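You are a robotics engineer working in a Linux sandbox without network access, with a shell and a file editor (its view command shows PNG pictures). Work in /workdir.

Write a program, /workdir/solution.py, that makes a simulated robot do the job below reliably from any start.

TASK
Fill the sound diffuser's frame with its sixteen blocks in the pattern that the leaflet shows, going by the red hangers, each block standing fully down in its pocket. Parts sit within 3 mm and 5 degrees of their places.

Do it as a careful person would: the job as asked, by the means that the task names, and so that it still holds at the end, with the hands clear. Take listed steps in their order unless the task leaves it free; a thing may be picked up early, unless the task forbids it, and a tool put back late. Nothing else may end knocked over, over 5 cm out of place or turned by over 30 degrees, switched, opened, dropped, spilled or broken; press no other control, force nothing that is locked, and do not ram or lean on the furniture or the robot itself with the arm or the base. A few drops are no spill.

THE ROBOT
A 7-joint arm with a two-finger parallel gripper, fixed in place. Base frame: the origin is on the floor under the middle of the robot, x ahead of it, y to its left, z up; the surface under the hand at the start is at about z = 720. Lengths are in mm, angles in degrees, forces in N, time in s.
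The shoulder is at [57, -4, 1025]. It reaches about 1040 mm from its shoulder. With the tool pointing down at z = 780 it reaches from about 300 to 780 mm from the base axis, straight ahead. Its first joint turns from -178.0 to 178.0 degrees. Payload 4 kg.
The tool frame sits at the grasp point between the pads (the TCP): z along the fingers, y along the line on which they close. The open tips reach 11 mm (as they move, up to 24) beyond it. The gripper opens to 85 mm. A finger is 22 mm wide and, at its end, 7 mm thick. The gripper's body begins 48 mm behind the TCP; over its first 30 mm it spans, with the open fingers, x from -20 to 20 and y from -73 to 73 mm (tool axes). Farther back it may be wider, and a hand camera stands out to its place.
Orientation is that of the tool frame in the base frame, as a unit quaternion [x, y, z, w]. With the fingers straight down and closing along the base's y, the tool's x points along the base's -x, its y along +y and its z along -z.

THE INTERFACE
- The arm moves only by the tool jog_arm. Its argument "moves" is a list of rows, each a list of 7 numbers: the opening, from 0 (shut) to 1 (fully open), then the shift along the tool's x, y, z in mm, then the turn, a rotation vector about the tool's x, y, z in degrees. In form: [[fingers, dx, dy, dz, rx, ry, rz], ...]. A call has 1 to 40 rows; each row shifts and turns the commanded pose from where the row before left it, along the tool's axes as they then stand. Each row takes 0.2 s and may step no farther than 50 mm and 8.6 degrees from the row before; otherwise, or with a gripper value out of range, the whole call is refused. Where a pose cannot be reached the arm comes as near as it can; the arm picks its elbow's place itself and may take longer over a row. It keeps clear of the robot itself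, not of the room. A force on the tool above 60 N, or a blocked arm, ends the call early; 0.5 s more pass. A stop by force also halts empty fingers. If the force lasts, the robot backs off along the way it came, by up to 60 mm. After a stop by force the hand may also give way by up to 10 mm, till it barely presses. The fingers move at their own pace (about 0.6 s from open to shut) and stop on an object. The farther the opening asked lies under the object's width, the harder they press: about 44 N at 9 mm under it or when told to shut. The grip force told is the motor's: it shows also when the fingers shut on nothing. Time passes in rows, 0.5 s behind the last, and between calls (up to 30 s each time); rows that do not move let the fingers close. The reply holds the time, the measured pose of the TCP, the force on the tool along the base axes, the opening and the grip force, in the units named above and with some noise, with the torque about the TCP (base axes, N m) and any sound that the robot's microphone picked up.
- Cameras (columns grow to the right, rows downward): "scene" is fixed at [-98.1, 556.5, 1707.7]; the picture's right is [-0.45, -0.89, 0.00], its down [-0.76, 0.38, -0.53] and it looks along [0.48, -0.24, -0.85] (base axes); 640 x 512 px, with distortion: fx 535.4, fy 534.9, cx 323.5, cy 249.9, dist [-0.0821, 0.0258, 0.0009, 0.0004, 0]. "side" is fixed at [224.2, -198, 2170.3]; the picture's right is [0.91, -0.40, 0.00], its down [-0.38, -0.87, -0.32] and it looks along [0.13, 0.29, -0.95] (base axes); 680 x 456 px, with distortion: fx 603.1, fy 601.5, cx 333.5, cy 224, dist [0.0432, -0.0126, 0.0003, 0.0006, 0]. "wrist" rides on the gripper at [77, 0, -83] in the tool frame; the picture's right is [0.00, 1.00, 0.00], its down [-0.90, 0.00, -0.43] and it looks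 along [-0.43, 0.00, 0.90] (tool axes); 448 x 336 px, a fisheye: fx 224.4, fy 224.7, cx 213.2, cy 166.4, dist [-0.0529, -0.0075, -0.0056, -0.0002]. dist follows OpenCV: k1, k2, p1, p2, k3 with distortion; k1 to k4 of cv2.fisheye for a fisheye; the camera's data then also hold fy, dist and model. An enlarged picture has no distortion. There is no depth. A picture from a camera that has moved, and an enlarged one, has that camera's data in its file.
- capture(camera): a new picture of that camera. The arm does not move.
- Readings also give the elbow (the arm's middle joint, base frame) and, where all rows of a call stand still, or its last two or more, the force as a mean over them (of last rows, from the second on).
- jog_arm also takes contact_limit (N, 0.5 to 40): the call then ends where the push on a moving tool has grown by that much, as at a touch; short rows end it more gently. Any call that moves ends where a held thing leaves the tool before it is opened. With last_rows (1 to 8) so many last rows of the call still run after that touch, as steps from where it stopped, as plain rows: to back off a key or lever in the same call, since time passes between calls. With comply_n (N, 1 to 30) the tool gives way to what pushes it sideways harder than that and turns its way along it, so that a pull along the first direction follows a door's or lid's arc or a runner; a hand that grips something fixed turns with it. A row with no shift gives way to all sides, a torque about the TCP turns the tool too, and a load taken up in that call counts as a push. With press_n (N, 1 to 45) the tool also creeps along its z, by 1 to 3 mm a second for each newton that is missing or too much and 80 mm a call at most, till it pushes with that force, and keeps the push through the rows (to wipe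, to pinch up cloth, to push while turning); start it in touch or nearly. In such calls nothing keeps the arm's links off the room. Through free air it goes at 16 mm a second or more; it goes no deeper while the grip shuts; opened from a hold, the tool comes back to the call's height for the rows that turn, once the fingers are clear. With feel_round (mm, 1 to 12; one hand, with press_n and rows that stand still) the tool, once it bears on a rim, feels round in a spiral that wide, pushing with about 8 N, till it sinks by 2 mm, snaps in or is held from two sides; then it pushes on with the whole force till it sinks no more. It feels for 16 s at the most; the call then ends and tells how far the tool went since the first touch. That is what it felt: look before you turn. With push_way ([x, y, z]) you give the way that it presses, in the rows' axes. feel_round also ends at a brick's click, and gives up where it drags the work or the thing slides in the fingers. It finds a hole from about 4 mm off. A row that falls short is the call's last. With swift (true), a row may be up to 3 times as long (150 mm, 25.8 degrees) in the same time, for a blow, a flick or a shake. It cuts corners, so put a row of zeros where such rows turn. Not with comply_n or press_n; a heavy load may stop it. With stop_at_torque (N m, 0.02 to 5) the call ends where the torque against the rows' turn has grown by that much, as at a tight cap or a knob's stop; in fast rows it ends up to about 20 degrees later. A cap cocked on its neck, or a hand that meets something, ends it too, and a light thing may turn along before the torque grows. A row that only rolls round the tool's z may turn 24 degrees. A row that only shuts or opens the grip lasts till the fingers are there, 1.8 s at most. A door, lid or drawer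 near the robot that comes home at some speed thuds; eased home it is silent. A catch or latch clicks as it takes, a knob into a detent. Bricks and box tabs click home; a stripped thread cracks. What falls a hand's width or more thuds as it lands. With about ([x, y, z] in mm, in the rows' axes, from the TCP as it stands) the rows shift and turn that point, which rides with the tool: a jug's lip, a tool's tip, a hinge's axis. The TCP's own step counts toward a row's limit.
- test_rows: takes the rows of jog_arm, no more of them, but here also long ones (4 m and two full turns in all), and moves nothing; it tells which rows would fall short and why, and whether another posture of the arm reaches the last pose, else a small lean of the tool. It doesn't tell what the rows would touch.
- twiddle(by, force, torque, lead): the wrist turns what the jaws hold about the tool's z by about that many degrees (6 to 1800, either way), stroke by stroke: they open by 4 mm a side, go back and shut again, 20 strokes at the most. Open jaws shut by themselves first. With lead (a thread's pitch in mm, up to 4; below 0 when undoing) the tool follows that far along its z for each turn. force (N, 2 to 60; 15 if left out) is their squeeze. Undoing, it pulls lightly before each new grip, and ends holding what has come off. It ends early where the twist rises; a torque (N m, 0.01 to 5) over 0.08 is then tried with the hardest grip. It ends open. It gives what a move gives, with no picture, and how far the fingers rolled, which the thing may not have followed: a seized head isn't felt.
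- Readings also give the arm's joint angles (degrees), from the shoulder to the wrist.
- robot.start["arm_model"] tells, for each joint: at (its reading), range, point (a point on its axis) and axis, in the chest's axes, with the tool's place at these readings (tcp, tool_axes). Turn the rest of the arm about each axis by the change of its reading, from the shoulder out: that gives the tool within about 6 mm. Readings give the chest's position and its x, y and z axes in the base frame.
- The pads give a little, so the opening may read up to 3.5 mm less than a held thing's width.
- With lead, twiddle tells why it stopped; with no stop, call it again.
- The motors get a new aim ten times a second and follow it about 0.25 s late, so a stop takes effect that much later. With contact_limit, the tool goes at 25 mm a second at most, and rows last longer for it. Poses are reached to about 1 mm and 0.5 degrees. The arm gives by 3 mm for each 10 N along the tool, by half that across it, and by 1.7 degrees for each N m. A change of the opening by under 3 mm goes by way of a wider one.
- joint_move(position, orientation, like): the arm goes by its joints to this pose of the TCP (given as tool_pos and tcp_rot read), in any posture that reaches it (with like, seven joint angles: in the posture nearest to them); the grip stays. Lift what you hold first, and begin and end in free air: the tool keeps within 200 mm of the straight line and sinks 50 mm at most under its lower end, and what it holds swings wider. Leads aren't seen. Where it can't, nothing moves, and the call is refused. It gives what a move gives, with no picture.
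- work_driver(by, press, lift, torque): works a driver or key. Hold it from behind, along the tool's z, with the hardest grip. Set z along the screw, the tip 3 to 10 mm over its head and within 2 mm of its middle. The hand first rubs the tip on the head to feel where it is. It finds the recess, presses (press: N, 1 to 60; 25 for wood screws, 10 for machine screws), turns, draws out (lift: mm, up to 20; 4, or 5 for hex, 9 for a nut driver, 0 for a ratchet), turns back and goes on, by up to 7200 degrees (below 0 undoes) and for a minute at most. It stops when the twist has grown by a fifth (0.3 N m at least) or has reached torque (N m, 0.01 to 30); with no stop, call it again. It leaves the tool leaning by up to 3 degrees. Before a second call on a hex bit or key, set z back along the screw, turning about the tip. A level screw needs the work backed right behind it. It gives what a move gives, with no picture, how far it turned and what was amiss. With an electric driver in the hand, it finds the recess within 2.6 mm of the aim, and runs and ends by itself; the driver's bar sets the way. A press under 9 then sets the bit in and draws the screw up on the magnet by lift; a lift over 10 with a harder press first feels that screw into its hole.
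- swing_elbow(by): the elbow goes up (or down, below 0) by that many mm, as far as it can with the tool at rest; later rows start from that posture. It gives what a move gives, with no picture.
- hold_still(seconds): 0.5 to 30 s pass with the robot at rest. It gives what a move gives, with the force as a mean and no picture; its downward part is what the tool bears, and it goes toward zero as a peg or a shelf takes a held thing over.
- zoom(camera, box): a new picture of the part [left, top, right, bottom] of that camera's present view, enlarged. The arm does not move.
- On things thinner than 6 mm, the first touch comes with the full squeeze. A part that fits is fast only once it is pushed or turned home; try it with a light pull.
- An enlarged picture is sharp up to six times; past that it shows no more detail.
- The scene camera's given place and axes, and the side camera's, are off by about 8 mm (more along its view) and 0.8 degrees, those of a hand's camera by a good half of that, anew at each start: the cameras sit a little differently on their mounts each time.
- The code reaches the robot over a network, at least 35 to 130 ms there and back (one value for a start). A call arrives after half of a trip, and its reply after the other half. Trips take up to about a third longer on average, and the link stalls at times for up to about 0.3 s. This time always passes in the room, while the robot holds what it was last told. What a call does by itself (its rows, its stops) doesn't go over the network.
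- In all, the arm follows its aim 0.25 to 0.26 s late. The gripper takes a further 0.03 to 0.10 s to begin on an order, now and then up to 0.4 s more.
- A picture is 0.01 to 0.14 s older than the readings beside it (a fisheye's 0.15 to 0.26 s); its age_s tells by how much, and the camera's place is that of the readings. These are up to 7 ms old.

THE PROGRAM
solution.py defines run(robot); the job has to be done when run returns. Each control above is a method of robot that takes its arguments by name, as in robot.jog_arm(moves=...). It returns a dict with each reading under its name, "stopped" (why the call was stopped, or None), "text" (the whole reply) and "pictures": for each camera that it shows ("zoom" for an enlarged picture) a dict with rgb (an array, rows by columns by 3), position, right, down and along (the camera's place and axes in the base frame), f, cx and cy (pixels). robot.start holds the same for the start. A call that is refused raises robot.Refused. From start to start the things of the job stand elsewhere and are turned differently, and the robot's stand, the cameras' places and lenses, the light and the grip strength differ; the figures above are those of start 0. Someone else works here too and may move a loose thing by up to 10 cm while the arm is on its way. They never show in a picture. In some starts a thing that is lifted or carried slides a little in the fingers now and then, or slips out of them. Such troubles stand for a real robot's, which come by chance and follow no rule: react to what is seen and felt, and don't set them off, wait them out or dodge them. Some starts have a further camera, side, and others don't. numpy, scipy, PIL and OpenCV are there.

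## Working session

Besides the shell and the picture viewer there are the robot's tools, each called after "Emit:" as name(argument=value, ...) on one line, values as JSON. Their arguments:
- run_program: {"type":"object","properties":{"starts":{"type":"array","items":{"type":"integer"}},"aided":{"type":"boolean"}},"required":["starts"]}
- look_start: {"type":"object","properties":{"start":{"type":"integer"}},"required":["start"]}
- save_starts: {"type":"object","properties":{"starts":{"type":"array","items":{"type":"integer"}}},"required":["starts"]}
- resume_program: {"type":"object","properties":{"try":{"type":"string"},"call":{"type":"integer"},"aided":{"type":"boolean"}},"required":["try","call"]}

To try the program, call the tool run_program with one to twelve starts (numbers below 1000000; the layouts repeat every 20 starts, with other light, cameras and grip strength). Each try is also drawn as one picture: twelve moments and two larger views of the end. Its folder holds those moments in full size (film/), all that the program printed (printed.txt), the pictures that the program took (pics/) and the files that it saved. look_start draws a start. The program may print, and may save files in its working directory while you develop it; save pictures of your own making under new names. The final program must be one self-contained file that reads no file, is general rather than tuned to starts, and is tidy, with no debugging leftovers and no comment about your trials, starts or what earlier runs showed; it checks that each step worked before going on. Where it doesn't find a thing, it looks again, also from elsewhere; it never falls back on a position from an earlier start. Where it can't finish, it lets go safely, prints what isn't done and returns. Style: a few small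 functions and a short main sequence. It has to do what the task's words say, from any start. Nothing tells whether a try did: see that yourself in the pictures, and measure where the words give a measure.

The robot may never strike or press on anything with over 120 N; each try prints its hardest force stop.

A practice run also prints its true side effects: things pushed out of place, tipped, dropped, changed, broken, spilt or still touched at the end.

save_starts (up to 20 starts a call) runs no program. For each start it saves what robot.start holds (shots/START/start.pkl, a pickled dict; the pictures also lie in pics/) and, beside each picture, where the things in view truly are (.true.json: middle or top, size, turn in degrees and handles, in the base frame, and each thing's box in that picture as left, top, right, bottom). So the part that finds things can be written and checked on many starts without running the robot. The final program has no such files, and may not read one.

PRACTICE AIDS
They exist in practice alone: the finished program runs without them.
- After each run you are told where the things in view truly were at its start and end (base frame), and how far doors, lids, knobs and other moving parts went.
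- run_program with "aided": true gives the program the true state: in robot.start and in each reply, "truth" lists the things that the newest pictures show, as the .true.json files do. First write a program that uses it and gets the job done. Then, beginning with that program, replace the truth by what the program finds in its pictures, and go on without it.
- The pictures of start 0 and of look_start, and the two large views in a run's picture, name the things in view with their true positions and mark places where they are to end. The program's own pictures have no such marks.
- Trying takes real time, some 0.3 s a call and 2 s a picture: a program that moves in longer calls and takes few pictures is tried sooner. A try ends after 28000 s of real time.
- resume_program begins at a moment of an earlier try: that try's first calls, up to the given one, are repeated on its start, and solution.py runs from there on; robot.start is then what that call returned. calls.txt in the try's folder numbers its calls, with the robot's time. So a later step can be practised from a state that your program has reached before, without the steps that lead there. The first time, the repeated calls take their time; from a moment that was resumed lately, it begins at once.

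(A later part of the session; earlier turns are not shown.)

```bash
cd /workdir && cat src/d_fit.py src/e_find.py
```

```text
# ---------------------------------------------------------------- fitting boxes to pictures

def evidence(view, kind):
    """For each pixel, how far it speaks for (1) or against (-1) a thing of this kind."""
    maps, light = view.maps, view.maps["light"]
    if kind == "frame":
        lined = ramp(cv2.blur(abs(light - cv2.GaussianBlur(light, (0, 0), 2.5)), (13, 13)), 0.02, 0.06)
        score = ((maps["wood"] + maps["brown"]) * (1.3 * lined - 0.3) - maps["table"]
                 + 0.6 * (maps["cream"] + maps["orange"] + maps["teal"]))
    elif kind == "leaflet":
        printed = ramp(cv2.blur(ramp(abs(light - cv2.blur(light, (7, 7))), 0.04, 0.12), (25, 25)), 0.15, 0.35)
        score = maps["cream"] + 0.4 * printed - maps["table"] * (1 - printed)
    else:
        others = sum(maps[other] for other in HEIGHT if other != kind)
        score = maps[kind] - maps["table"] - maps["wood"] * ramp(light, -0.6, -0.15) - 0.25 * others
    return score * view.clear


def face_patches(half, count=5):
    """Middles, normal axes and areas of patches that tile three faces of a box."""
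    steps = (np.arange(count) + 0.5) / count * 2 - 1
    face = np.array([(1.0, a, b) for a in steps for b in steps])
    axes = np.repeat([0, 1, 2], len(face))
    return np.vstack([np.roll(face, k, 1) for k in range(3)]) * half, axes, 4 * half.prod() / half[axes] / len(face)


def coverage(views, images, poses, half, count=5):
    """For each pose of a box, the sum of the images over its silhouettes."""
    patches, axes, areas = face_patches(half, count)
    R, place, total = poses[:, :3, :3], poses[:, None, :3, 3], 0
    for view, image in zip(views, images):
        eye = (view.eye - place) @ R
        way = abs(eye) - patches
        size = areas * np.maximum(way[:, np.arange(len(axes)), axes], 0) / np.einsum("npi,npi->np", way, way) ** 1.5
        points = (patches * np.sign(eye)) @ R.transpose(0, 2, 1) + place
        total = total + np.sum(size * sample(image, view.project(points)), axis=1)
    return total


def share(views, images, box):
    """The mean of the images over what is in view of the box."""
    seen, whole = (coverage(views, maps, box.T[None], box.half, 7)[0] for maps in (images, [v.clear for v in views]))
    return seen / (whole + 1e-9)


def climb(score, poses, spread, rounds=12, keep=12, brood=10):
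    """The best pose that a shrinking random search finds, starting from the given ones."""
    random = np.random.default_rng(len(poses))
    for shrink in np.geomspace(1, 0.08, rounds):
        best = poses[np.argsort(-score(poses))[:keep]]
        steps = random.normal(size=(keep * brood, 6)) * spread * shrink
        poses = np.concatenate([best, nudged(np.repeat(best, brood, 0), steps)])
    return poses[score(poses).argmax()]


def visible_edges(box, view, outline_only):
    """Points on the edges that face the camera, with their directions and outward normals.

    A block's ends are chamfered; from close by, a chamfer between two faces shows no single line and is left out.
    """
    eye, rows = apply(inv(box.T), view.eye), [np.zeros((0, 9))]
    for k, s, t in itertools.product(range(3), (-1, 1), (-1, 1)):
        along, *sides = np.roll(np.eye(3), -k, 0) * [[1], [s], [t]]
        chamfer, corner = CHAMFER * (box.kind in HEIGHT and k < 2), sum(sides) * box.half
        facing, count = sum((eye - corner) @ side > 0 for side in sides), int(box.half[k] / 2 - 1) + 1
        blurred = chamfer * view.focal[0] > 3.5 * norm(eye - corner)
        if count > 1 and (facing == 1 or facing == 2 and not (outline_only or blurred)):
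            normal = unit(np.cross(along, corner - eye))
            normal *= np.sign(normal @ sum(sides) + 1e-9)
            lines = corner - chamfer * np.array(sides)
            middle = lines.mean(0) if facing == 2 else lines[np.argmax(lines @ normal)]
            points = middle + np.outer(np.linspace(-1, 1, count), along) * (box.half[k] - 3)
            ways = np.array([along, normal]) @ box.T[:3, :3].T
            rows.append(np.hstack([apply(box.T, points), np.tile(ways.ravel(), (count, 1))]))
    return np.vstack(rows)


def match_edges(view, boxes, others, reach, guide=None):
    """Look up to reach mm to either side of the boxes' visible edges for their lines in the picture.

    With a guide image, only outlines where the guide falls off outwards count. Returns the points, the
    normals of the planes through the eye that they were seen in (in pixels per mm), and which were found.
    """
    rows = []
    for box in boxes:
        edges = visible_edges(box, view, guide is not None)
        shown = view.sees(edges[:, :3])
        for other in itertools.chain(boxes, others):
            if other is not box:
                shown &= ~other.hides(view.eye, edges[:, :3] + 0.2 * unit(view.eye - edges[:, :3]))
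        rows.append(edges[shown])
    edges = np.vstack(rows)
    points, along, normal = edges[:, :3], edges[:, 3:6], edges[:, 6:9]
    if not len(points):
        return points, normal, np.zeros(0, bool)
    scale = norm(view.project(points + normal) - view.project(points), axis=1)
    reach = max(reach, 2.0 / np.median(scale))
    offsets = np.linspace(-reach, reach, 2 * min(int(reach * np.median(scale) * 2), 50) + 1)
    across = points[:, None] + offsets[:, None] * normal[:, None]
    profile = np.mean([sample(view.rgb if guide is None else guide, view.project(across + slide * along[:, None]))
                       for slide in (-1.2, 0, 1.2)], axis=0)
    step = offsets[1] - offsets[0]
    slope = np.gradient(profile, axis=1) / (step * scale.reshape((-1,) + (1,) * (profile.ndim - 1)))
    if guide is None:
        slope = norm(slope, axis=2) / (profile.mean((1, 2))[:, None] + 30) * 2
    else:
        slope = -slope
    peaks = (slope[:, 1:-1] >= slope[:, :-2]) & (slope[:, 1:-1] > slope[:, 2:]) & (slope[:, 1:-1] > 0.06)
    best = (peaks * np.sqrt(abs(slope[:, 1:-1])) * np.exp(-(offsets[1:-1] / reach) ** 2)).argmax(1) + 1
    low, mid, high = (slope[np.arange(len(best)), best + k] for k in (-1, 0, 1))
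    shift = offsets[best] + step * np.clip(0.5 * (low - high) / np.minimum(low - 2 * mid + high, -1e-6), -1, 1)
    planes = unit(np.cross(along, points + shift[:, None] * normal - view.eye))
    return points, planes * scale[:, None], peaks.any(1)


def robust_step(misses, sigma, width):
    """The step that makes the misses small; sigma tells how large each of its numbers may be expected to be."""
    def residuals(x):
        return np.concatenate([misses(x * sigma), x])
    return least_squares(residuals, np.zeros(len(sigma)), loss="cauchy", f_scale=width, max_nfev=12).x * sigma


@dataclass
class Fit:
    """A pose, and the share of the edge points in view that agree with it."""
    T: np.ndarray
    support: float


def best_fit(fits, enough=0.75):
    """The first of the fits that has enough support, else the best of them."""
    best = Fit(None, -1.0)
    for fit in fits:
        best = max(best, fit, key=lambda f: f.support)
        if best.support > enough:
            break
    return best


def align(views, parts, T, sigma, reaches, others=(), guides=None):
    """Move a rigid group of parts from pose T till its edges lie on those in the pictures.

    sigma bounds the shifts along and the turns about the group's axes.
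    """
    for reach in reaches:
        boxes = [part.at(T @ part.T) for part in parts]
        matches = [match_edges(view, boxes, others, reach, guide)
                   for view, guide in zip(views, guides or [None] * len(views))]
        found = [(apply(inv(T), np.tile(view.eye, (ok.sum(), 1))), apply(inv(T), points[ok]), planes[ok] @ T[:3, :3])
                 for view, (points, planes, ok) in zip(views, matches)]
        eyes, points, planes = (np.vstack(column) for column in zip(*found))
        count = sum(len(ok) for _, _, ok in matches)
        if len(points) < 8:
            return Fit(T, 0.0)

        def misses(step):
            return np.sum((apply(pose(step[:3], step[3:]), points) - eyes) * planes, axis=1)

        scale = norm(planes, axis=1)
        step = robust_step(misses, np.asarray(sigma, float), max(0.5, reach * np.median(scale) / 4))
        T = T @ pose(step[:3], step[3:])
    return Fit(T, np.sum(abs(misses(step)) < np.maximum(0.8, 0.6 * scale)) / max(count, 20))


# ---------------------------------------------------------------- finding the table, the leaflet and the frame

LEVEL = np.array([1, 1, 0, 0, 0, 1.0])
CELLS = list(itertools.product(range(4), repeat=2))
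RIM = Box(pose((0, 0, FRAME_HALF[2])), FRAME_HALF * [1, 1, 0.001])
SLAB = Box(pose(-Z * 1.5), FRAME_HALF - Z * 1.5)
DIVIDERS = [Box(turned(Z * turn) @ pose((x, 0, 8.75)), np.array([2, 88, 4.75])) for turn in (0, 90) for x in (-PITCH, 0, PITCH)]
HANGERS = [Box(pose((x, -109, 2 - FRAME_HALF[2])), np.array([13.0, 11, 2])) for x in (-49, 49)]
SHEET = Box(pose(Z * 3.5, X * LEAFLET_LEAN) @ pose((0, LEAFLET_HALF[1], 0)), LEAFLET_HALF, "leaflet")
PLAN = Box(SHEET.T @ pose(PLAN_MIDDLE), FRAME_HALF * [PLAN_SCALE, PLAN_SCALE, 0])
STAND = Box(pose((0, 120, 25)), np.array([LEAFLET_HALF[0], 90, 25]))


def placed(T, parts):
    return [part.at(T @ part.T) for part in parts]


def cell_place(cell):
    """The middle of a pocket, by its column and row, in the frame's axes; the hangers are beside row 0."""
    return np.array([cell[0] - 1.5, cell[1] - 1.5, 0]) * PITCH


def seat(cell, kind):
    """A block fully down in its pocket, in the frame's axes."""
    return block(kind, pose(cell_place(cell) + Z * (FRAME_HALF[2] - POCKET_DEPTH + HEIGHT[kind] / 2)))


def table_box(bare):
    (x, y), (width, depth), angle = cv2.minAreaRect(bare[:, :2].astype(np.float32))
    return Box(pose((x, y, TABLE_Z - 1), Z * angle), np.array([width / 2 + 10, depth / 2 + 10, 1]))


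def bare_table(views):
    """The points of a 10 mm grid at which bare table is seen."""
    points = grid((-1300, 1300), (-1300, 1300), 10, TABLE_Z)
    votes = sum(sample(view.maps["table"] * view.clear, view.project(points)) for view in views)
    bare = cv2.morphologyEx((votes > 0.9).astype(np.uint8).reshape(261, 261), cv2.MORPH_OPEN, np.ones((3, 3)))
    count, labels, stats, _ = cv2.connectedComponentsWithStats(bare)
    if count < 2:
        raise Trouble("the table is not in view")
    large = (labels > 0) & (stats[labels, cv2.CC_STAT_AREA] > 0.08 * stats[1:, cv2.CC_STAT_AREA].max())
    table = table_box(points[large.ravel()])
    return points[(bare.ravel() > 0) & (abs(apply(inv(table.T), points)) <= table.half + 1).all(1)]


def over(table, step):
    """Points all over the table."""
    return apply(table.T, grid((-table.half[0], table.half[0]), (-table.half[1], table.half[1]), step, 1))


def find_leaflet(views, table):
    """The level pose of the middle of the leaflet's lower edge."""
    images = [evidence(view, "leaflet") for view in views]
    places = over(table, 70)[:, None]
    yaws = heading(places)[..., None] * Z + np.outer(np.arange(-150, -20, 20), Z)
    T = climb(lambda P: coverage(views, images, P @ SHEET.T, SHEET.half, 9), pose(places, yaws).reshape(-1, 4, 4),
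              LEVEL * [30, 30, 0, 0, 0, 9])
    fits = [align(views, [SHEET, PLAN], T @ pose(X * shift), LEVEL * [20, 20, 0, 0, 0, 4], (12, 7, 4, 3))
            for shift in (-15, 0, 15)]
    fit = max(fits, key=lambda fit: fit.support)
    note('leaflet', T[:3, 3].round(), fit.T[:3, 3].round(), np.round([f.support for f in fits], 2))  # DEV
    if fit.support < 0.3:
        raise Trouble("the leaflet is not found")
    return fit.T


def read_plan(view, leaflet):
    """The kind of block that the leaflet's view from above shows in each cell."""
    ring = np.vstack([apply(turned(Z * turn), grid((-1, 1), (1, 1), 0.1, 0)) for turn in (0, 90, 180, 270)])
    points = np.vstack([ring * size * FRAME_HALF[0] * PLAN_SCALE for size in (0.93, 0.97, 1.04, 1.08)])
    light = tints(view.rgb)[2]

    def contrast(poses):
        seen = sample(light, view.project(points @ poses[:, :3, :3].transpose(0, 2, 1) + poses[:, None, :3, 3]))
        inside, outside = np.split(seen, 2, axis=1)
        return np.mean(np.minimum(outside - inside, 0.6), axis=1)

    poses = leaflet @ PLAN.T @ pose(grid((-30, 30), (-30, 30), 3, 0))
    T = climb(contrast, poses, np.array([3, 3, 3, 1.5, 1.5, 1.5]), rounds=20)

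    def colour(middle, half):
        patch = (middle + grid((-half, half), (-half, half), 2, 0)) * PLAN_SCALE
        return np.median(sample(view.rgb, view.project(apply(T, patch))), axis=0)

    redness = [min(tints(colour(apply(turned(Z * turn), hanger.middle * [1, 1, 0]), 5))[0] for hanger in HANGERS)
               for turn in (0, 90, 180, 270)]
    margins = [contrast(T[None])[0] - 0.25, max(redness) - sorted(redness)[-2]]
    T = T @ turned(Z * 90 * np.argmax(redness))
    red, blue, light = tints(np.array([colour(cell_place(cell), 10) for cell in CELLS]))
    plan, left = {}, list(range(len(CELLS)))
    for kind, trait in (("teal", -red), ("cream", light), ("orange", red + light)):
        left.sort(key=lambda k: -trait[k])
        margins.append(trait[left[3]] - trait[left[4]])
        plan.update({CELLS[k]: kind for k in left[:4]})
        left = left[4:]
    if min(margins) < 0.15:
        raise Trouble("the leaflet's plan is not legible")
    return {**plan, **{CELLS[k]: "brown" for k in left}}


def without(views, images, boxes, table, margin):
    """The images, with nothing speaking for a thing in the boxes' outlines or off the table."""
    return [np.minimum(image, view.outline([table]) * (1 - view.outline(boxes, margin)))
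            for view, image in zip(views, images)]


def find_frame(views, table, leaflet, contents):
    """The rough pose of the frame with these blocks in it; that of an empty one holds up to quarter turns."""
    def images(kind):
        return without(views, [evidence(view, kind) for view in views], placed(leaflet, [SHEET, STAND]), table, 5)

    maps = {kind: images(kind) for kind in {"frame", *(box.kind for box in contents)}}

    def score(poses):
        return coverage(views, maps["frame"], poses, FRAME_HALF, 9) + sum(
            3 * coverage(views, maps[box.kind], poses @ box.T, box.half, 2) for box in contents)

    places = over(table, 30) + Z * FRAME_HALF[2]
    places = places[np.argsort(-coverage(views, maps["frame"], pose(places), FRAME_HALF, 9))[:80]]
    poses = pose(places[:, None], np.outer(np.arange(0, 360, 15), Z)).reshape(-1, 4, 4)
    return climb(score, poses, LEVEL * [12, 12, 0, 0, 0, 7], keep=20)


def calibrate(close, wide, frame):
    """The hand camera's error on its mount, and the frame's pose, from pictures of the frame from many sides."""
    error, sigma = np.eye(4), np.array([10, 10, 10, 1, 1, 1, 20, 20, 0, 0, 0, 10])
    for reach in (25, 14, 7, 4, 2.5, 1.5, 1.5):
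        found, count = [], 0
        for view in close + wide * (reach < 5):
            view.T = view.stated @ error
            if reach > 5:
                guide = cv2.GaussianBlur(1 - view.maps["table"], (0, 0), 1)
                points, planes, ok = match_edges(view, [Box(frame, FRAME_HALF)], (), reach, guide)
            else:
                points, planes, ok = match_edges(view, placed(frame, [RIM]), (), reach)
            found.append((inv(view.T) @ frame, apply(inv(frame), points[ok]), planes[ok] @ view.T[:3, :3]))
            count += len(ok)

        def misses(step):
            back, on = inv(pose(step[:3], step[3:6])), pose(step[6:9], step[9:])
            return np.concatenate([np.sum(apply(back @ T @ on, points) * planes, 1) for T, points, planes in found])

        step = robust_step(misses, sigma, max(0.5, reach / 4))
        error, frame = error @ pose(step[:3], step[3:6]), frame @ pose(step[6:9], step[9:])
    if np.sum(abs(misses(step)) < 0.8) < 0.6 * max(count, 600):
        raise Trouble("the pictures of the frame do not agree")
    return error, frame


def turn_to_hangers(views, frame):
    """The frame's pose turned so that the hangers lie on its -y side."""
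    poses = frame @ turned(np.outer([0, 90, 180, 270], Z))
    images = [view.maps["hanger"] * view.clear for view in views]
    red = sum(coverage(views, images, poses @ hanger.T, hanger.half) for hanger in HANGERS)
    if red.max() <= 3 * np.sort(red)[-2] + 5e-4:
        raise Trouble("the hangers are not seen")
    return poses[red.argmax()]


# ---------------------------------------------------------------- finding the blocks

def upper_side(T):
    """The axis of a block with pose T that points up the most."""
    k = abs(T[2, :3]).argmax()
    return np.eye(3)[k] * np.sign(T[2, k])


def foot(poses, half):
    return poses[..., 2, 3] - abs(poses[..., 2, :3]) @ half


def rested(poses, half, ceiling):
    """The poses moved up or down so that a box's lowest corner lies between the table and the ceiling."""
    low = foot(poses, half)
    return pose(np.outer(np.clip(low, TABLE_Z, ceiling) - low, Z)) @ poses


def laid_flat(box, lean, height):
    """The block's pose flat on the table or a board, if it is within that lean and height of it; else None."""
    up = box.T[:3, :3] @ upper_side(box.T)
    T = nudged(box.T, np.r_[0, 0, 0, unit(np.cross(up, Z)) * angle_between(up, Z)])
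    drop = min((level - foot(T, box.half) for level in (TABLE_Z, TABLE_Z + BOARD)), key=abs)
    return pose(Z * drop) @ T if angle_between(up, Z) < lean and abs(drop) < height else None


def fit_edges(views, box, others, reaches):
    """The block's best fit to the edges near it; it counts as resting flat unless they speak against that."""
    parts = [box.at(np.eye(4))]
    free = align(views, parts, box.T, [3, 3, 3, 5, 5, 5], reaches, others)
    T = laid_flat(box.at(free.T), 8, 4.5)
    if T is None:
        return free
    up = abs(upper_side(T))
    flat = align(views, parts, T, np.r_[3 - 3 * up, 5 * up], reaches[1:], others)
    return flat if flat.support > free.support - 0.06 else free


def fit_block(views, images, kind, seed, others):
    """The block that best explains what is seen round the seed, and how well it does."""
    half, random = block(kind, None).half, np.random.default_rng(0)
    shown = sorted((k for k, view in enumerate(views) if view.sees(seed[None])[0]),
                   key=lambda k: norm(views[k].eye - seed))[:6]
    views, images = [views[k] for k in shown], [images[k] for k in shown]
    fits, low, high = [(None, 0.0)], TABLE_Z + BOARD, TRAVEL_Z
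    for lean, sway, ceiling, doubt in ((0, 0, low, 0), (90, 0, low, 0.08), (0, 9, low, 0.08), (90, 9, low, 0.15),
                                       (0, 30, high, 0.25), (90, 30, high, 0.25)) if len(views) > 1 else ():
        turns = turned(np.outer(random.uniform(0, 180, 200), Z) + random.normal(size=(200, 3)) * sway) @ turned(X * lean)
        T = climb(lambda P: coverage(views, images, rested(P, half, ceiling), half, 4),
                  rested(pose(seed + random.normal(size=(200, 3)) * 14) @ turns, half, ceiling),
                  np.array([6, 6, 4, min(sway, 8), min(sway, 8), 10.0]), rounds=9, keep=8)
        fit = fit_edges(views, block(kind, rested(T[None], half, ceiling)[0]), others, (4, 3, 2))
        box = block(kind, fit.T)
        if clearances(box.T[None], [box.at(np.eye(4))], others)[0] > -6 and foot(box.T, half) > TABLE_Z - 5:
            fits.append((box, min(share(views, images, box), 0.6) + fit.support - doubt))
        if fits[-1][1] > 1.42:
            break
    return max(fits, key=lambda fit: fit[1])


def find_blocks(views, table, leaflet, frame, seated):
    """The blocks besides the seated ones, and the likeliest place of one that is missing. The frame comes last."""
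    places = (over(table, 12) + np.outer([18, 31, 42, 58, 75, 95, 120, 145], Z)[:, None]).reshape(-1, 3)
    pixels = [view.project(places) for view in views]
    weights = [(450 / norm(places - view.eye, axis=1)) ** 2 for view in views]
    total = sum(w * sample(view.clear, uv) for view, uv, w in zip(views, pixels, weights)) + 0.7
    on_frame = (abs(apply(inv(frame), places))[:, :2] < FRAME_HALF[0] + 10).all(1)
    paper, found, doubts = placed(leaflet, [SHEET]), [], []
    base = Box(frame @ pose(-Z * POCKET_DEPTH / 2), FRAME_HALF - Z * POCKET_DEPTH / 2)
    for region, kind in itertools.product((~on_frame, on_frame), ("teal", "orange", "brown", "cream")):
        plain, untried = [evidence(view, kind) for view in views], region.copy()
        for _ in range(9):
            same = [box for box in seated + found if box.kind == kind]
            if len(same) >= 4:
                break
            images = without(views, plain, paper + same, table, 2)
            votes = untried / total * sum(w * sample(cv2.GaussianBlur(image, (0, 0), 2), uv)
                                          for image, uv, w in zip(images, pixels, weights))
            if votes.max() < 0.12:
                break
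            seed = places[votes.argmax()]
            untried &= norm((places - seed) * [1, 1, 0.5], axis=1) > 25
            box, quality = fit_block(views, images, kind, seed, seated + found + [base])
            if quality > 0.75:
                found.append(box)
            else:
                doubts.append((votes.max(), kind, seed))
            note(kind, seed.round(), votes.max().round(2), box and box.middle.round(), np.round(quality, 2))  # DEV
    for box in found:
        box.T = fit_edges(views, box, [other for other in seated + found if other is not box], (3, 2, 2)).T
    doubts = [doubt for doubt in doubts if sum(box.kind == doubt[1] for box in seated + found) < 4]
    return found, max(doubts, key=lambda doubt: doubt[0])[2] if doubts else None
```

```bash
cd /workdir && cat src/f_plan.py src/z_dev.py; cat lg.sh; cat rp.py; cat slips.py; ls runs | tail -30; ls runs/009_start57 | head -30
```

```text
# ---------------------------------------------------------------- planning grasps

STANDOFF, GRIP_DEPTH = 65.0, 21.0


@dataclass
class Grasp:
    """How to take a block. With a goal, the tool sets it down there; without, it can go into a pocket."""
    box: Box
    tool: np.ndarray
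    opening: float
    held: Box
    cost: float
    goal: np.ndarray = None

    @property
    def standoff(self):
        return self.tool @ pose(-Z * STANDOFF)


def grips(kind):
    """Tool poses round a block, in its frame, with their slants from its long axis and how weakly they hold it."""
    top, pad = HEIGHT[kind] / 2, tip_reach(WIDTH) - 11
    holds = [(0, 0, top + 11 - min(GRIP_DEPTH, top))]
    holds += itertools.product(range(15, 91, 15), (0, 8), np.r_[top - 4, np.arange(top - 12, -1, -13)])
    slant, out, up = np.array(holds).T
    G = pose(np.outer(out, X) + np.outer(up, Z), np.outer(slant, Y)) @ DOWN @ pose(-Z * pad)
    G = np.concatenate([G, G @ turned(Z * 180)])
    G = np.concatenate([end @ turned(Z * quarter) @ G for end in (np.eye(4), DOWN) for quarter in (0, 90, 180, 270)])
    return G, np.tile(slant, 16), np.tile((slant > 0) * (0.8 * (up > top - 8) + out / 20 + up / 100), 16)


def tilt_of(poses):
    return angle_between(poses[:, :3, 2], -Z)


def awkwardness(arm, poses):
    """Small where the tool points down, the arm is at ease, and nothing has gone wrong before."""
    again = sum((norm(poses[:, :3, 3] - T[:3, 3], axis=1) < 15) & (norm(turn_of(inv(T) @ poses), axis=1) < 12)
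                for T in arm.spoilt)
    return tilt_of(poses) / 30 + 1.5 * ramp(arm.ease(poses), 25, 0) + abs(arm.postures(poses)[:, 6]) / 180 + again


def grasps(arm, box, obstacles, twist=np.zeros(3)):
    """The clear ways to take the block, best first. With a twist, the fingers turn it by that as they shut."""
    G, slant, weak = grips(box.kind)
    tools = nudged(box.T, np.r_[0, 0, 0, twist]) @ G
    floor = TABLE_Z + BOARD + 2
    usable = ((tilt_of(tools) < 80) & (arm.ease(tools) > 0) & (arm.ease(tools @ pose(-Z * STANDOFF)) > 0)
              & (lowest(tools, hand_boxes(WIDTH)) > floor))
    G, slant, weak, tools, found = G[usable], slant[usable], weak[usable], tools[usable], []
    for opening in np.array([58.0, 48.0]) + 0.7 * norm(twist) if len(G) else ():
        hand, ways = hand_boxes(opening), [tools @ pose(-Z * back) for back in np.linspace(0, STANDOFF, 4)]
        room = np.min([clearances(way, hand, obstacles) for way in ways], axis=0)
        room = np.minimum(room, clearances(tools, hand_boxes(WIDTH), obstacles))
        free = (room > 2) & (clearances(tools, hand, [box]) > 2) & (lowest(tools, hand) > floor)
        cost = awkwardness(arm, tools) + 3 * ramp(room, 15, 0) ** 2 + 0.7 * (opening < 50) + norm(twist) / 10 + weak
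        found += [(slant[k], Grasp(box, tools[k], opening, box.at(inv(G[k])), cost[k])) for k in np.nonzero(free)[0]]
    return sorted(found, key=lambda pair: pair[1].cost)


def free_spots(arm, bare, obstacles):
    """Places on the bare table with room round them, and costs that favour handy ones away from its edges."""
    radius, table = norm(bare[:, :2] - arm.shoulder[:2], axis=1), table_box(bare)
    spots = bare[(radius > 310) & (radius < 640) & (bare[:, :2] % 20 == 0).all(1)]
    spots = spots[cKDTree(bare).query_ball_point(spots, 45, return_length=True) >= 69]
    room = clearances(pose(spots + 50 * Z), [span((-1, 1), (-1, 1), (-50, 50))], obstacles, 100.0)
    spots, room = spots[room > 55], room[room > 55]
    edge = (table.half - abs(apply(inv(table.T), spots)))[:, :2].min(1)
    cost = ((100 - room) / 30 + abs(norm(spots[:, :2] - arm.shoulder[:2], axis=1) - 490) / 180
            + 1.5 * ramp(edge, 220, 60))
    order = np.argsort(cost)
    _, first = np.unique(spots[order] // 80, axis=0, return_index=True)
    return spots[order][first], cost[order][first]


def set_down_poses(arm, held, upward, origin, spots, obstacles):
    """Tool poses that rest the held block on the spots, its axis upward pointing up, with their costs; best first."""
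    lean = unit(np.cross(upward, Z) + 1e-6 * X) * angle_between(upward, Z)
    places = spots[0] + Z * (held.half @ abs(upward))
    costs = np.repeat(spots[1] + norm(places - origin, axis=1) / 400, 18)
    rests = pose(places[:, None], np.outer(np.arange(0, 360, 20), Z)).reshape(-1, 4, 4) @ turned(lean)
    tools, hand = rests @ inv(held.T), hand_boxes(58.0)
    usable = ((arm.ease(tools) > 4) & (arm.ease(tools @ pose(-Z * STANDOFF)) > 0) & (tilt_of(tools) < 92)
              & (lowest(tools, hand) > TABLE_Z + 4) & (lowest(tools, hand[6:]) > TABLE_Z + BOARD + 5))
    if not usable.any():
        return []
    tools, rests = tools[usable], rests[usable]
    radial = abs(np.sum(rests[:, :3, 2] * unit(rests[:, :3, 3] * [1, 1, 0]), axis=1))
    costs = costs[usable] + awkwardness(arm, tools) + 2 * radial
    room = np.minimum(clearances(tools, hand, obstacles), clearances(tools @ pose(-Z * STANDOFF), hand, obstacles))
    costs = costs + 3 * ramp(room, 30, 0) ** 2
    return [(tools[k], costs[k]) for k in np.argsort(costs) if room[k] > 8]


def upper_end(held):
    """The end of a held block that is turned towards the hand."""
    return Z * np.sign(-held.T[2, 2] + 0.01 * inv(held.T)[2, 3] / held.half[2])


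def workable(arm, grasp, obstacles):
    """Whether the hand gets to the block from where it is, and away with it."""
    loaded = hand_boxes(WIDTH) + [grasp.held]
    goal = arm.aloft(grasp.tool, loaded) if grasp.goal is None else grasp.goal
    return (arm.route(arm.tool, grasp.standoff, hand_boxes(grasp.opening), obstacles + [grasp.box]) is not None
            and arm.route(grasp.tool, goal, loaded, obstacles) is not None)


def plan_from_top(arm, box, obstacles):
    """A grasp by the block's end, with which it can go into a pocket; None if there is none."""
    ways = [grasp for slant, grasp in grasps(arm, box, obstacles) if slant == 0 and tilt_of(grasp.tool[None]) < 50]
    return next((grasp for grasp in ways if workable(arm, grasp, obstacles)), None)


def plan_move(arm, box, obstacles, spots, upright, twists=(np.zeros(3),)):
    """A grasp and a free spot to set the block down on, upright or else on the side that it rests on."""
    ways = sorted((grasp for twist in twists for _, grasp in grasps(arm, box, obstacles, twist)), key=lambda g: g.cost)
    plans, rests = [], {}
    for grasp in ways[:150]:
        upward = upper_end(grasp.held) if upright else upper_side(box.T)
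        key = tuple(np.r_[grasp.held.T[:3, :3] @ upward * 100, grasp.held.middle, abs(upward[2])].round())
        if key not in rests:
            rests[key] = set_down_poses(arm, grasp.held, upward, box.middle, spots, obstacles)
        plans += [replace(grasp, goal=goal, cost=grasp.cost + cost) for goal, cost in rests[key][:3]]
    plans.sort(key=lambda plan: plan.cost)
    return next((plan for plan in plans[:40] if workable(arm, plan, obstacles)), None)


def plan_next(arm, wanted, loose, fixed, bare):
    """The next grasp: of one of the wanted blocks, else of a block that is in the way of one."""
    def others(*boxes):
        return [box for box in loose + fixed if box not in boxes]

    spots = free_spots(arm, bare, others())
    for upright in (None, True, False):
        for box in wanted:
            grasp = (plan_from_top(arm, box, others(box)) if upright is None
                     else plan_move(arm, box, others(box), spots, upright))
            if grasp:
                return grasp
    for box in wanted:
        near = sorted((b for b in loose if b is not box and norm(b.middle - box.middle) < 220),
                      key=lambda b: (not grasps(arm, box, others(box, b)), norm(b.middle - box.middle)))
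        away = norm(spots[0] - box.middle, axis=1) > 200
        for blocker, upright in itertools.product(near if grasps(arm, box, others(box, *near)) else (), (True, False)):
            grasp = plan_move(arm, blocker, others(blocker), (spots[0][away], spots[1][away]), upright)
            if grasp:
                return grasp
    for box in wanted:
        twists = [axis * angle for axis in (box.T[:3, 2], Z) for angle in (-24, -12, 12, 24)]
        grasp = plan_move(arm, box, others(box), spots, False, twists)
        if grasp:
            return grasp
    raise Trouble(f"no way is found to take a {wanted[0].kind} block")


# ---- development harness
import pickle as _pickle, time as _time, traceback as _tb, builtins as _b
_LOG, _REC, _NOW = [], [], [0.0]
def note(*a):
    _LOG.append('%4d %6.1f ' % (len(_REC), _NOW[0]) + ' '.join(str(x) for x in a).replace('np.float64', ''))
    if _ECHO: _b.print(_LOG[-1])
_ECHO = False
def print(*a):
    note('PRINT', *a); _b.print(len(_REC), *a)
class _Rec:
    def __init__(s, robot): s.r = robot; s.start = robot.start; s.Refused = robot.Refused
    def __getattr__(s, name):
        def call(**kw):
            try: r = getattr(s.r, name)(**kw)
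            except s.Refused as e:
                _REC.append((name, kw, str(e))); note('REFUSED', name, e); raise
            k = dict(r); _NOW[0] = r.get('time', _NOW[0])
            k['pictures'] = {c: {**p, 'rgb': cv2.imencode('.png', p['rgb'])[1]} for c, p in r.get('pictures', {}).items()}
            _REC.append((name, kw, k))
            if r.get('stopped') and 'as was asked' not in r['stopped']: note('STOP', r['stopped'])
            for line in r.get('text', '').splitlines():
                if 'sound' in line.lower() or 'thud' in line.lower(): note('SOUND', line)
            return r
        return call
_STATE, _survey = [], survey
def survey(b):
    n = len(_REC)
    before = dict(seated=set(b.seated), frame=b.frame, focus=b.focus, mount_error=b.mount_error)
    try: _survey(b)
    finally:
        _STATE.append(dict(first=n, last=len(_REC), before=before, loose=[(x.kind, x.T) for x in b.loose], seated=set(b.seated),
                           **{k: getattr(b, k) for k in 'tint mount_error bare leaflet frame plan bearing'.split()}))
_run = run
def run(robot):
    t0 = _time.time()
    try: _run(_Rec(robot))
    except Exception:
        note(_tb.format_exc()); _b.print(_tb.format_exc()[-600:])
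    finally:
        _pickle.dump((robot.start, _REC), open('rec.pkl', 'wb')); _pickle.dump(_STATE, open('state.pkl', 'wb')); open('log.txt', 'w').write('\n'.join(_LOG) + '\n')
        _b.print('real', round(_time.time() - t0), 'cpu', round(_time.process_time()), 'robot', _NOW[0])
#!/bin/bash
# usage: lg.sh run from to
grep -vE "^ *[0-9]+ +[0-9.]+ (teal|orange|brown|cream) \[" runs/$1*/log.txt | awk -v a=${2:-0} -v b=${3:-9999} '$1>=a && $1<=b' | sed 's/stopped in row \([0-9]*\): the force on the tool changed by as much as was asked;[^[]*/TOUCH /' | cut -c1-${4:-170}
import pickle,glob,sys,re
def note(*a): print(*a)
exec(''.join(open(f).read() for f in sorted(glob.glob('src/[a-y]_*.py'))))
from mont import mont
def tool_of(r):
    T=pose(r['tool_pos']); T[:3,:3]=Rotation.from_quat(r['tcp_rot']).as_matrix(); return T
class Run:
    def __init__(s,d):
        s.d=d if d.startswith('runs') else glob.glob('runs/'+d+'*')[0]
        s.start,s.rec=pickle.load(open(s.d+'/rec.pkl','rb'))
        s.mount=inv(tool_of(s.start))@camera_pose(s.start["pictures"]["wrist"]); s.log=open(s.d+'/log.txt').read().splitlines()
        try: s.state=pickle.load(open(s.d+'/state.pkl','rb'))
        except FileNotFoundError: s.state=None
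    def pic(s,i):
        p=dict(list(s.rec[i][2]['pictures'].values())[0]); p['rgb']=cv2.imdecode(p['rgb'],1); return p
    def reading(s,i):
        while i>=0 and (isinstance(s.rec[i][2],str) or 'tool_pos' not in s.rec[i][2]): i-=1
        return s.rec[i][2] if i>=0 else s.start
    def tool(s,i): return tool_of(s.reading(i))
    def view(s,i,tint=None,err=np.eye(4)):
        r=s.reading(i); v=View(s.pic(i),tool_of(r)@s.mount,placed(tool_of(r),finger_boxes(r["gripper_width"])))
        return v if tint is None else v.develop(tint,err)
    def pics(s): return [i for i,(n,k,r) in enumerate(s.rec) if n in('zoom','capture') and not isinstance(r,str)]
def bgr(v): return np.clip(v.rgb[...,::-1],0,255).astype(np.uint8).copy()
def wire(im,v,box,col,k=1):
    c=box.corners()
    for i in range(8):
        for j in range(i):
            if np.sum(SIGNS[i]!=SIGNS[j])==1:
                uv=(v.project(np.linspace(c[i],c[j],8))+0.5)*k-0.5
                cv2.polylines(im,[(uv*16).round().astype(np.int32)],False,col,1,cv2.LINE_AA,4)
    return im
from rp import *
for d in sorted(glob.glob('runs/'+sys.argv[1]+'*')):
    R=Run(d)
    for i,(n,k,r) in enumerate(R.rec):
        if not isinstance(r,str) and r.get('stopped') and 'left the tool' in r['stopped']:
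            tk=[l for l in R.log if l.split()[2:3]==['take'] and int(l.split()[0])<=i][-1]
            before=[l for l in R.log if l.split()[2:3]==['survey'] and int(l.split()[0])<=i][-1]
            after=[l for l in R.log if l.split()[2:3]==['survey'] and int(l.split()[0])>i][0]
            B,A=(eval(l[l.index('['):]) for l in (before,after))
            new=[a for a in A if not any(a[0]==b[0] and norm(np.subtract(a[1:4],b[1:4]))<4 for b in B)]
            print(d[5:],i,tk[12:60],'at',r['tool_pos'],'->',new)
006_start19
006_start2
006_start5
007_start0
007_start11
007_start13
008_start21
008_start22
008_start23
008_start24
008_start25
008_start26
008_start30
008_start31
008_start33
008_start34
008_start38
008_start39
009_start40
009_start43
009_start47
009_start48
009_start49
009_start51
009_start52
009_start53
009_start55
009_start56
009_start57
009_start59
calls.txt
film
film.png
log.txt
pics
printed.txt
rec.pkl
solution.py
state.pkl
```

```bash
cd /workdir && for d in runs/009*; do echo "== $d"; cat $d/printed.txt | cut -c1-220; done; python slips.py 009
```

```text
== runs/009_start40
463 Done: all sixteen blocks stand in their pockets as the leaflet shows.
real 1147 cpu 68 robot 915.7
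== runs/009_start43
502 Done: all sixteen blocks stand in their pockets as the leaflet shows.
real 1237 cpu 74 robot 960.3
== runs/009_start47
104 Looking again, because a block has slipped out of the fingers.
486 Done: all sixteen blocks stand in their pockets as the leaflet shows.
real 1228 cpu 89 robot 979.3
== runs/009_start48
473 Done: all sixteen blocks stand in their pockets as the leaflet shows.
real 1173 cpu 78 robot 887.3
== runs/009_start49
51 Looking again, because the arm stopped on its way: stopped in row 2: the force on the tool changed by as much as was asked; the commanded pose now lies on the row's line, as far along as the tool got.
374 Looking again, because a block has slipped out of the fingers.
503 Looking again, because a block has slipped out of the fingers.
650 Done: all sixteen blocks stand in their pockets as the leaflet shows.
real 1736 cpu 162 robot 1359.5
== runs/009_start51
416 Done: all sixteen blocks stand in their pockets as the leaflet shows.
real 1002 cpu 62 robot 776.5
== runs/009_start52
169 Looking again, because a block has slipped out of the fingers.
493 Done: all sixteen blocks stand in their pockets as the leaflet shows.
real 1233 cpu 90 robot 966.3
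== runs/009_start53
269 Looking again, because a block has slipped out of the fingers.
410 Looking again, because the block cannot be set down as planned.
534 Done: all sixteen blocks stand in their pockets as the leaflet shows.
real 1397 cpu 103 robot 1055.5
== runs/009_start55
464 Done: all sixteen blocks stand in their pockets as the leaflet shows.
real 1138 cpu 72 robot 896.0
== runs/009_start56
32 Looking again, because the pictures of the frame do not agree.
92 Looking again, because a cream block is not where it was seen before.
542 Done: all sixteen blocks stand in their pockets as the leaflet shows.
real 1349 cpu 92 robot 1051.4
== runs/009_start57
47 Looking again, because a block has slipped out of the fingers.
137 Looking again, because the arm stopped on its way: stopped in row 3: the force on the tool changed by as much as was asked; the commanded pose now lies on the row's line, as far along as the tool got.
219 Looking again, because the block does not go into its pocket.
648 Done: all sixteen blocks stand in their pockets as the leaflet shows.
real 1584 cpu 143 robot 1289.2
== runs/009_start59
461 Looking again, because a block has slipped out of the fingers.
569 Done: all sixteen blocks stand in their pockets as the leaflet shows.
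real 1449 cpu 93 robot 1151.7
009_start47 103 take cream [422. 406. 744.] tilt [0.] 58.0 [-0.6 at [335.5, 75.8, 812.4] -> [('cream', 363.3, 177.7, 735.0, 0)]
009_start49 373 take teal [546. 320. 769.] tilt [0.] 58.0 [-0.8  at [510.4, 254.9, 845.0] -> [('teal', 639.9, 303.4, 740.0, 90)]
009_start49 502 take brown [ 495. -437.  782.] tilt [0.] 58.0 [0 at [451.6, -247.6, 916.4] -> [('brown', 470.3, -332.7, 781.5, 0)]
009_start52 168 take orange [478. 363. 756.] tilt [0.] 58.0 [0.3 at [481.4, 311.4, 882.3] -> []
009_start53 268 take teal [556. 336. 769.] tilt [0.] 58.0 [-0.4  at [535.4, 278.4, 845.5] -> []
009_start57 46 take cream [ 320. -284.  735.] tilt [0.] 58.0 [0 at [473.9, 52.1, 814.8] -> [('cream', 464.4, 25.0, 761.5, 75)]
009_start59 460 take brown [ 663. -448.  740.] tilt [12.] 66.399 at [599.2, -260.8, 803.7] -> [('brown', 601.9, -265.6, 740.0, 90)]
```

```bash
cd /workdir && ./lg.sh 009_start49 35 60 260; echo; ./lg.sh 009_start57 120 145 260; echo; ./lg.sh 009_start57 175 260 220
```

```text
  36   73.7 plan ['ctob', 'botc', 'obct', 'tcbo']
  36   73.7 survey 0 [('teal', 493.2, 241.2, 769.0, 0), ('teal', 539.0, -265.7, 769.0, 0), ('teal', 466.2, -309.1, 769.0, 0), ('teal', 545.4, 319.8, 769.0, 0), ('orange', 460.7, 357.2, 756.5, 0), ('orange', 393.9, 267.5, 756.5, 0), ('orange', 398.3, -402.1, 75
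  39  109.5 take cream [352. 199. 739.] tilt [15.] 58.0 [0.4 0.7 1.3] [-0.4  1.5 -0.8] 1.0
  42  116.6 grip 40.1 [-0.6  0.  -0.3] [0.0, 0.3, 0.0] [13.6, 35.8, -13.1, 133.2, -40.8, 5.5, -61.6]
  45  123.1 track [-0.2 -0.6  0. ] [ 0.   0.  -0.1] 0.99
  46  123.1 held [  3.8   0.5 -11.7] [ -0.1 -22.    0. ] 0.95
  51  130.5 PRINT Looking again, because the arm stopped on its way: TOUCH 
  53  136.1 held [ 1.9  0.  -4.4] [ 0.2  2.8 -0.2] 0.95
  55  137.7 held [ 0.4 -0.  -0.2] [-0.  -1.  -0.1] 0.95
  57  139.4 held [ 0.8 -0.   0.1] [-0.  -2.8 -0. ] 0.95
  59  141.1 held [ 0.6 -0.  -0.5] [-0.  -0.8 -0. ] 0.95

 126  292.9 insert (0, 3) [ 0.2 -0.4 -0.3] TOUCH [0.7, -0.7, 1.6] [13.0, 30.9, -10.7, 131.6, 17.5, 19.0, -44.6]
 129  296.5 seated? (0, 3) cream [-0.4  0.1  0.2] [0.1 0.1 0. ] 1.0
 132  305.0 take cream [392. 423. 744.] tilt [0.] 58.0 [0.2 0.2 0. ] [-0.   0.  -0.1] 1.0
 135  312.0 grip 39.8 [-0.1  0.  -0.4] [-0.4, 0.5, 0.7] [46.0, 49.7, -9.8, 86.4, 10.4, 44.7, -97.1]
 137  319.3 PRINT Looking again, because the arm stopped on its way: TOUCH 
 139  323.5 held [1.  0.2 8.8] [-0.3 -0.3  0.3] 1.0
 142  329.7 held [ 0.6  0.  -0. ] [-0.  -1.  -0.1] 1.0
 144  332.8 set down [580. -80. 735.] tilt [1.] 0.5 TOUCH [0.6, 0.0, 0.0] [-19.0, 48.7, -16.4, 90.9, 17.8, 41.6, -5.3]

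 176  392.6 frame [413.   29.3 736. ] [ 0.   0.  -6.3] [405.6  36.2 736. ] [ 0.   0.  -5.9] 0.8953913679590344
 176  392.6 seated? (1, 0) cream [ 0.1  0.5 -0.2] [-0.1 -0.  -0.1] 0.85
 176  392.6 seated? (0, 3) cream [ 0.3  0.2 -0.4] [ 0.5 -0.4 -0.1] 0.86
 176  392.6 survey 2 [('teal', 504.4, -170.7, 760.0, 0), ('teal', 469.9, 243.9, 769.0, 0), ('teal', 621.9, -211.4, 740.0, 90), ('teal', 550.1, 334.9, 769.0, 0), ('orange', 441.0, 314.0, 756.5, 0), ('orange', 466.1, 378.9
 179  422.3 take cream [580. -79. 735.] tilt [0.] 58.0 [-0.7 -0.1  0. ] [ 0.   0.  -0.5] 1.0
 184  431.9 grip 40.1 [-0.4  0.  -0.2] [0.1, 0.7, -0.5] [-12.8, 49.3, -7.1, 89.1, 8.5, 42.1, 1.5]
 187  437.4 track [0.1 0.2 0. ] [0. 0. 0.] 0.99
 188  437.4 held [ 0.7  0.3 -0.7] [-0.  -0.4  0. ] 0.97
 191  441.3 insert (2, 1) [  0.3  -0.2 -42.1] TOUCH [-0.4, 0.2, 0.5] [-3.4, 28.5, -6.7, 120.0, 5.8, 31.5, -13.2]
 195  445.9 track [ 0.3 -0.4  0. ] [ 0.  0. -0.] 0.97
 196  445.9 held [-0.2  0.  -0.1] [ 0.   0.5 -0. ] 1.0
 200  450.9 insert (2, 1) [  0.   -0.1 -42.3] TOUCH [0.5, 0.5, 0.3] [-3.4, 28.9, -6.6, 119.0, 5.5, 32.9, -13.1]
 204  455.6 track [-0.1  0.4  0. ] [0.  0.  0.1] 0.98
 205  455.6 held [-0.1 -0.  -0.1] [ 0.   0.5 -0. ] 1.0
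 209  460.7 insert (2, 1) [ -0.7   0.7 -42.3] TOUCH [-0.8, -0.5, -0.1] [-3.1, 29.1, -6.4, 118.7, 5.8, 33.3, -12.9]
 213  465.4 track [ 0.  -0.2  0. ] [0. 0. 0.] 0.99
 214  465.4 held [-0.2  0.1 -0.2] [ 0.1  0.6 -0.1] 1.0
 218  470.5 insert (2, 1) [ -0.4   1.1 -42.3] TOUCH [0.5, -0.3, 0.3] [-3.4, 29.5, -6.4, 117.9, 5.3, 34.4, -12.7]
 219  471.7 PRINT Looking again, because the block does not go into its pocket.
 221  476.2 held [ 0.1  0.3 -0.3] [ 0.5 -0.1 -0.3] 0.97
 224  482.8 held [-0.3 -0.2  0.2] [-0.4  0.8  0.4] 1.0
 228  488.3 set down [580. -20. 735.] tilt [2.] 0.8 TOUCH [-1.5, 0.1, 0.4] [-4.2, 49.5, -3.6, 88.3, 4.4, 44.1, -11.0]
 251  521.6 leaflet [653.  85. 720.] [655.  86. 720.] [0.57 0.78 0.53]
 260  549.4 frame [413.7  43.9 736. ] [ 0.   0.  -5.4] [405.8  36.4 736. ] [ 0.   0.  -5.9] 0.931185944363104
 260  549.4 seated? (1, 0) cream [ 0.   0.4 -0.1] [-0.2  0.3  0.4] 0.85
 260  549.4 seated? (0, 3) cream [ 0.4  0.2 -0.2] [ 1.2 -0.2  0. ] 0.9
 260  549.4 survey 2 [('teal', 470.3, 244.1, 769.0, 0), ('teal', 504.4, -170.8, 760.0, 0), ('teal', 622.0, -211.4, 740.0, 90), ('teal', 550.3, 334.9, 769.0, 0), ('orange', 441.1, 313.6, 756.5, 0), ('orange', 466.2, 379.1
```

```bash
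cd /workdir && grep -E " survey " runs/009_start57/log.txt | sed -E "s/\('(teal|orange|brown)'[^)]*\),? ?//g"; ./lg.sh 009_start57 36 50 200;  ./lg.sh 009_start57 260 310 200; ls runs/009_start57/film
```

```text
  37   74.2 survey 0 [('cream', 403.1, -207.3, 735.0, 0), ('cream', 315.3, 304.0, 735.0, 0), ('cream', 391.8, 422.3, 744.0, 0), ('cream', 319.5, -284.0, 735.0, 0)]
  85  195.8 survey 0 [('cream', 403.4, -207.1, 735.0, 0), ('cream', 315.5, 304.3, 735.0, 0), ('cream', 391.8, 422.8, 744.0, 0), ('cream', 464.4, 25.0, 761.5, 75)]
 176  392.6 survey 2 [('cream', 579.7, -79.3, 735.0, 0), ('cream', 464.0, 27.4, 755.1, 8)]
 260  549.4 survey 2 [('cream', 579.9, -19.6, 735.0, 0), ('cream', 463.1, 25.7, 766.8, 1)]
 648 1289.2 survey 16 []
  37   74.2 plan ['ctob', 'botc', 'obct', 'tcbo']
  37   74.2 survey 0 [('teal', 469.9, 244.3, 769.0, 0), ('teal', 504.5, -170.9, 760.0, 0), ('teal', 550.2, 335.4, 769.0, 0), ('teal', 621.7, -211.3, 740.0, 90), ('orange', 440.8, 314.2, 756.5, 0), ('o
  41  102.3 take cream [ 320. -284.  735.] tilt [0.] 58.0 [0.1 0.9 0. ] [-0.  -0.   0.8] 1.0
  46  111.8 grip 40.2 [-0.3 -0.  -0.1] [0.6, -0.4, 0.7] [-56.1, 39.1, -11.3, 117.7, 17.0, 24.9, 6.2]
  47  117.4 STOP stopped in row 23: the held thing left the tool; the commanded pose is now the measured one
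  47  117.4 PRINT Looking again, because a block has slipped out of the fingers.
 260  549.4 frame [413.7  43.9 736. ] [ 0.   0.  -5.4] [405.8  36.4 736. ] [ 0.   0.  -5.9] 0.931185944363104
 260  549.4 seated? (1, 0) cream [ 0.   0.4 -0.1] [-0.2  0.3  0.4] 0.85
 260  549.4 seated? (0, 3) cream [ 0.4  0.2 -0.2] [ 1.2 -0.2  0. ] 0.9
 260  549.4 survey 2 [('teal', 470.3, 244.1, 769.0, 0), ('teal', 504.4, -170.8, 760.0, 0), ('teal', 622.0, -211.4, 740.0, 90), ('teal', 550.3, 334.9, 769.0, 0), ('orange', 441.1, 313.6, 756.5, 0), ('o
 265  581.8 take cream [463.  26. 767.] tilt [1.] 58.0 [-0.6 -0.7  0.5] [-1.2 -0.1 -0. ] 0.98
 269  589.9 grip 40.2 [ 0.4  0.  -0.4] [0.4, 0.0, -0.2] [-10.5, 37.3, -19.8, 113.3, 21.9, 33.1, -31.7]
 271  592.3 track [ 0.4 -0.3  0. ] [0.  0.  0.1] 0.99
 272  592.3 held [ 0.1  0.2 -0.2] [-0.1 -0.5  0. ] 1.0
 278  601.2 insert (3, 2) [ 0.3 -0.  -0.6] TOUCH [-0.2, -0.6, 0.0] [-6.7, 39.7, -19.8, 111.4, 24.1, 32.4, -35.1]
 281  604.8 seated? (3, 2) cream [-0.4 -0.3  0.9] [-0.4  0.6  0.6] 0.98
 284  612.2 take cream [580. -20. 735.] tilt [0.] 58.0 [-0.2  0.6  0. ] [ 0.  -0.   0.2] 0.98
 289  621.6 grip 39.7 [ 0.2 -0.   0.3] [-0.1, 0.1, -0.1] [-13.5, 50.2, -18.8, 90.3, 21.3, 42.9, -24.1]
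 292  626.8 track [-0.1  0.1  0. ] [ 0.   0.  -0.1] 0.92
 293  626.8 held [ 0.9  0.3 -0.7] [-0.  -0.5  0. ] 1.0
 301  638.1 insert (2, 1) [-0.1 -0.1 -0.6] TOUCH [0.4, -0.3, 1.0] [-11.8, 35.7, -18.5, 121.4, 24.9, 26.1, -32.1]
 304  641.7 seated? (2, 1) cream [-0.  -0.3  0.4] [0.2 1.4 0.5] 0.98
 307  650.8 take orange [ 281. -395.  748.] tilt [0.] 58.0 [-0.9 -0.5  0. ] [-0.  -0.  -0.7] 1.0
00_0s.png
01_36s.png
02_71s.png
03_135s.png
04_223s.png
05_282s.png
06_419s.png
07_519s.png
08_723s.png
09_1001s.png
10_1117s.png
11_1289s.png
```

```bash
cd /workdir && ./lg.sh 009_start49 36 130 200; grep -E " survey " runs/009_start49/log.txt | head -2| sed -E "s/\('(teal|orange|brown)'[^)]*\),? ?//g"
```

```text
  36   73.7 plan ['ctob', 'botc', 'obct', 'tcbo']
  36   73.7 survey 0 [('teal', 493.2, 241.2, 769.0, 0), ('teal', 539.0, -265.7, 769.0, 0), ('teal', 466.2, -309.1, 769.0, 0), ('teal', 545.4, 319.8, 769.0, 0), ('orange', 460.7, 357.2, 756.5, 0), ('or
  39  109.5 take cream [352. 199. 739.] tilt [15.] 58.0 [0.4 0.7 1.3] [-0.4  1.5 -0.8] 1.0
  42  116.6 grip 40.1 [-0.6  0.  -0.3] [0.0, 0.3, 0.0] [13.6, 35.8, -13.1, 133.2, -40.8, 5.5, -61.6]
  45  123.1 track [-0.2 -0.6  0. ] [ 0.   0.  -0.1] 0.99
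  46  123.1 held [  3.8   0.5 -11.7] [ -0.1 -22.    0. ] 0.95
  51  130.5 PRINT Looking again, because the arm stopped on its way: TOUCH 
  53  136.1 held [ 1.9  0.  -4.4] [ 0.2  2.8 -0.2] 0.95
  55  137.7 held [ 0.4 -0.  -0.2] [-0.  -1.  -0.1] 0.95
  57  139.4 held [ 0.8 -0.   0.1] [-0.  -2.8 -0. ] 0.95
  59  141.1 held [ 0.6 -0.  -0.5] [-0.  -0.8 -0. ] 0.95
  61  142.8 held [ 0.5 -0.  -0.4] [-0.  -0.9  0. ] 0.95
  63  144.5 held [-1.4  0.   1.2] [ 0.   2.6 -0. ] 0.95
  65  146.2 held [ 0.5 -0.  -0.3] [-0.  -1.   0.1] 0.95
  67  147.9 held [ 0.6  0.  -0.5] [ 0.  -1.1 -0. ] 0.95
  90  180.8 leaflet [699.  19. 720.] [704.  12. 720.] [0.48 0.71 0.71]
  99  208.1 frame [403.6 -64.8 736. ] [  -0.    -0.  -104.4] [396.2 -54.3 736. ] [ 0.   0.  75.3] 0.9094922737306843
  99  208.1 survey 0 [('teal', 539.3, -265.4, 769.0, 0), ('teal', 466.3, -308.8, 769.0, 0), ('teal', 546.0, 320.0, 769.0, 0), ('teal', 493.2, 241.0, 769.0, 0), ('orange', 394.0, 267.2, 756.5, 0), ('or
 103  243.8 take cream [ 334. -305.  738.] tilt [12.] 58.0 [-0.8  0.9  0.7] [-1.9 -0.9 -1. ] 1.0
 108  253.4 grip 40.0 [-0.7 -0.   0.6] [0.5, 0.5, 2.7] [-68.8, 39.9, -13.3, 118.6, -15.2, 19.1, -1.7]
 111  260.0 track [-0.3 -0.6  0. ] [0. 0. 0.] 0.99
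 112  260.0 held [ 0.6  0.4 -0.7] [-0.6 -0.2  0.4] 1.0
 120  271.4 insert (2, 1) [ 0.2  0.2 -0.8] TOUCH [-0.1, 0.6, 1.3] [-13.8, 34.6, -9.5, 121.1, 11.0, 24.9, -18.3]
 123  275.1 seated? (2, 1) cream [-0.5  0.6  0. ] [-0.   0.   0.6] 0.98
 126  284.6 take cream [ 302. -395.  739.] tilt [23.] 58.0 [-0.4  1.5 -4.9] [-22.2  -5.5  -1. ] 0.98
 129  294.2 take cream [ 301. -398.  735.] tilt [0.] 58.0 [1.  0.2 0. ] [ 0.  -0.  -0.3] 1.0
  36   73.7 survey 0 [('cream', 351.9, 198.9, 738.5, 15), ('cream', 334.2, -305.8, 739.0, 12), ('cream', 302.2, -392.5, 751.9, 135), ('cream', 374.0, 401.4, 744.0, 0)]
  99  208.1 survey 0 [('cream', 334.3, -305.4, 738.5, 12), ('cream', 374.0, 401.8, 744.0, 0), ('cream', 302.3, -395.2, 738.9, 23), ('cream', 463.0, -95.2, 761.3, 24)]
```

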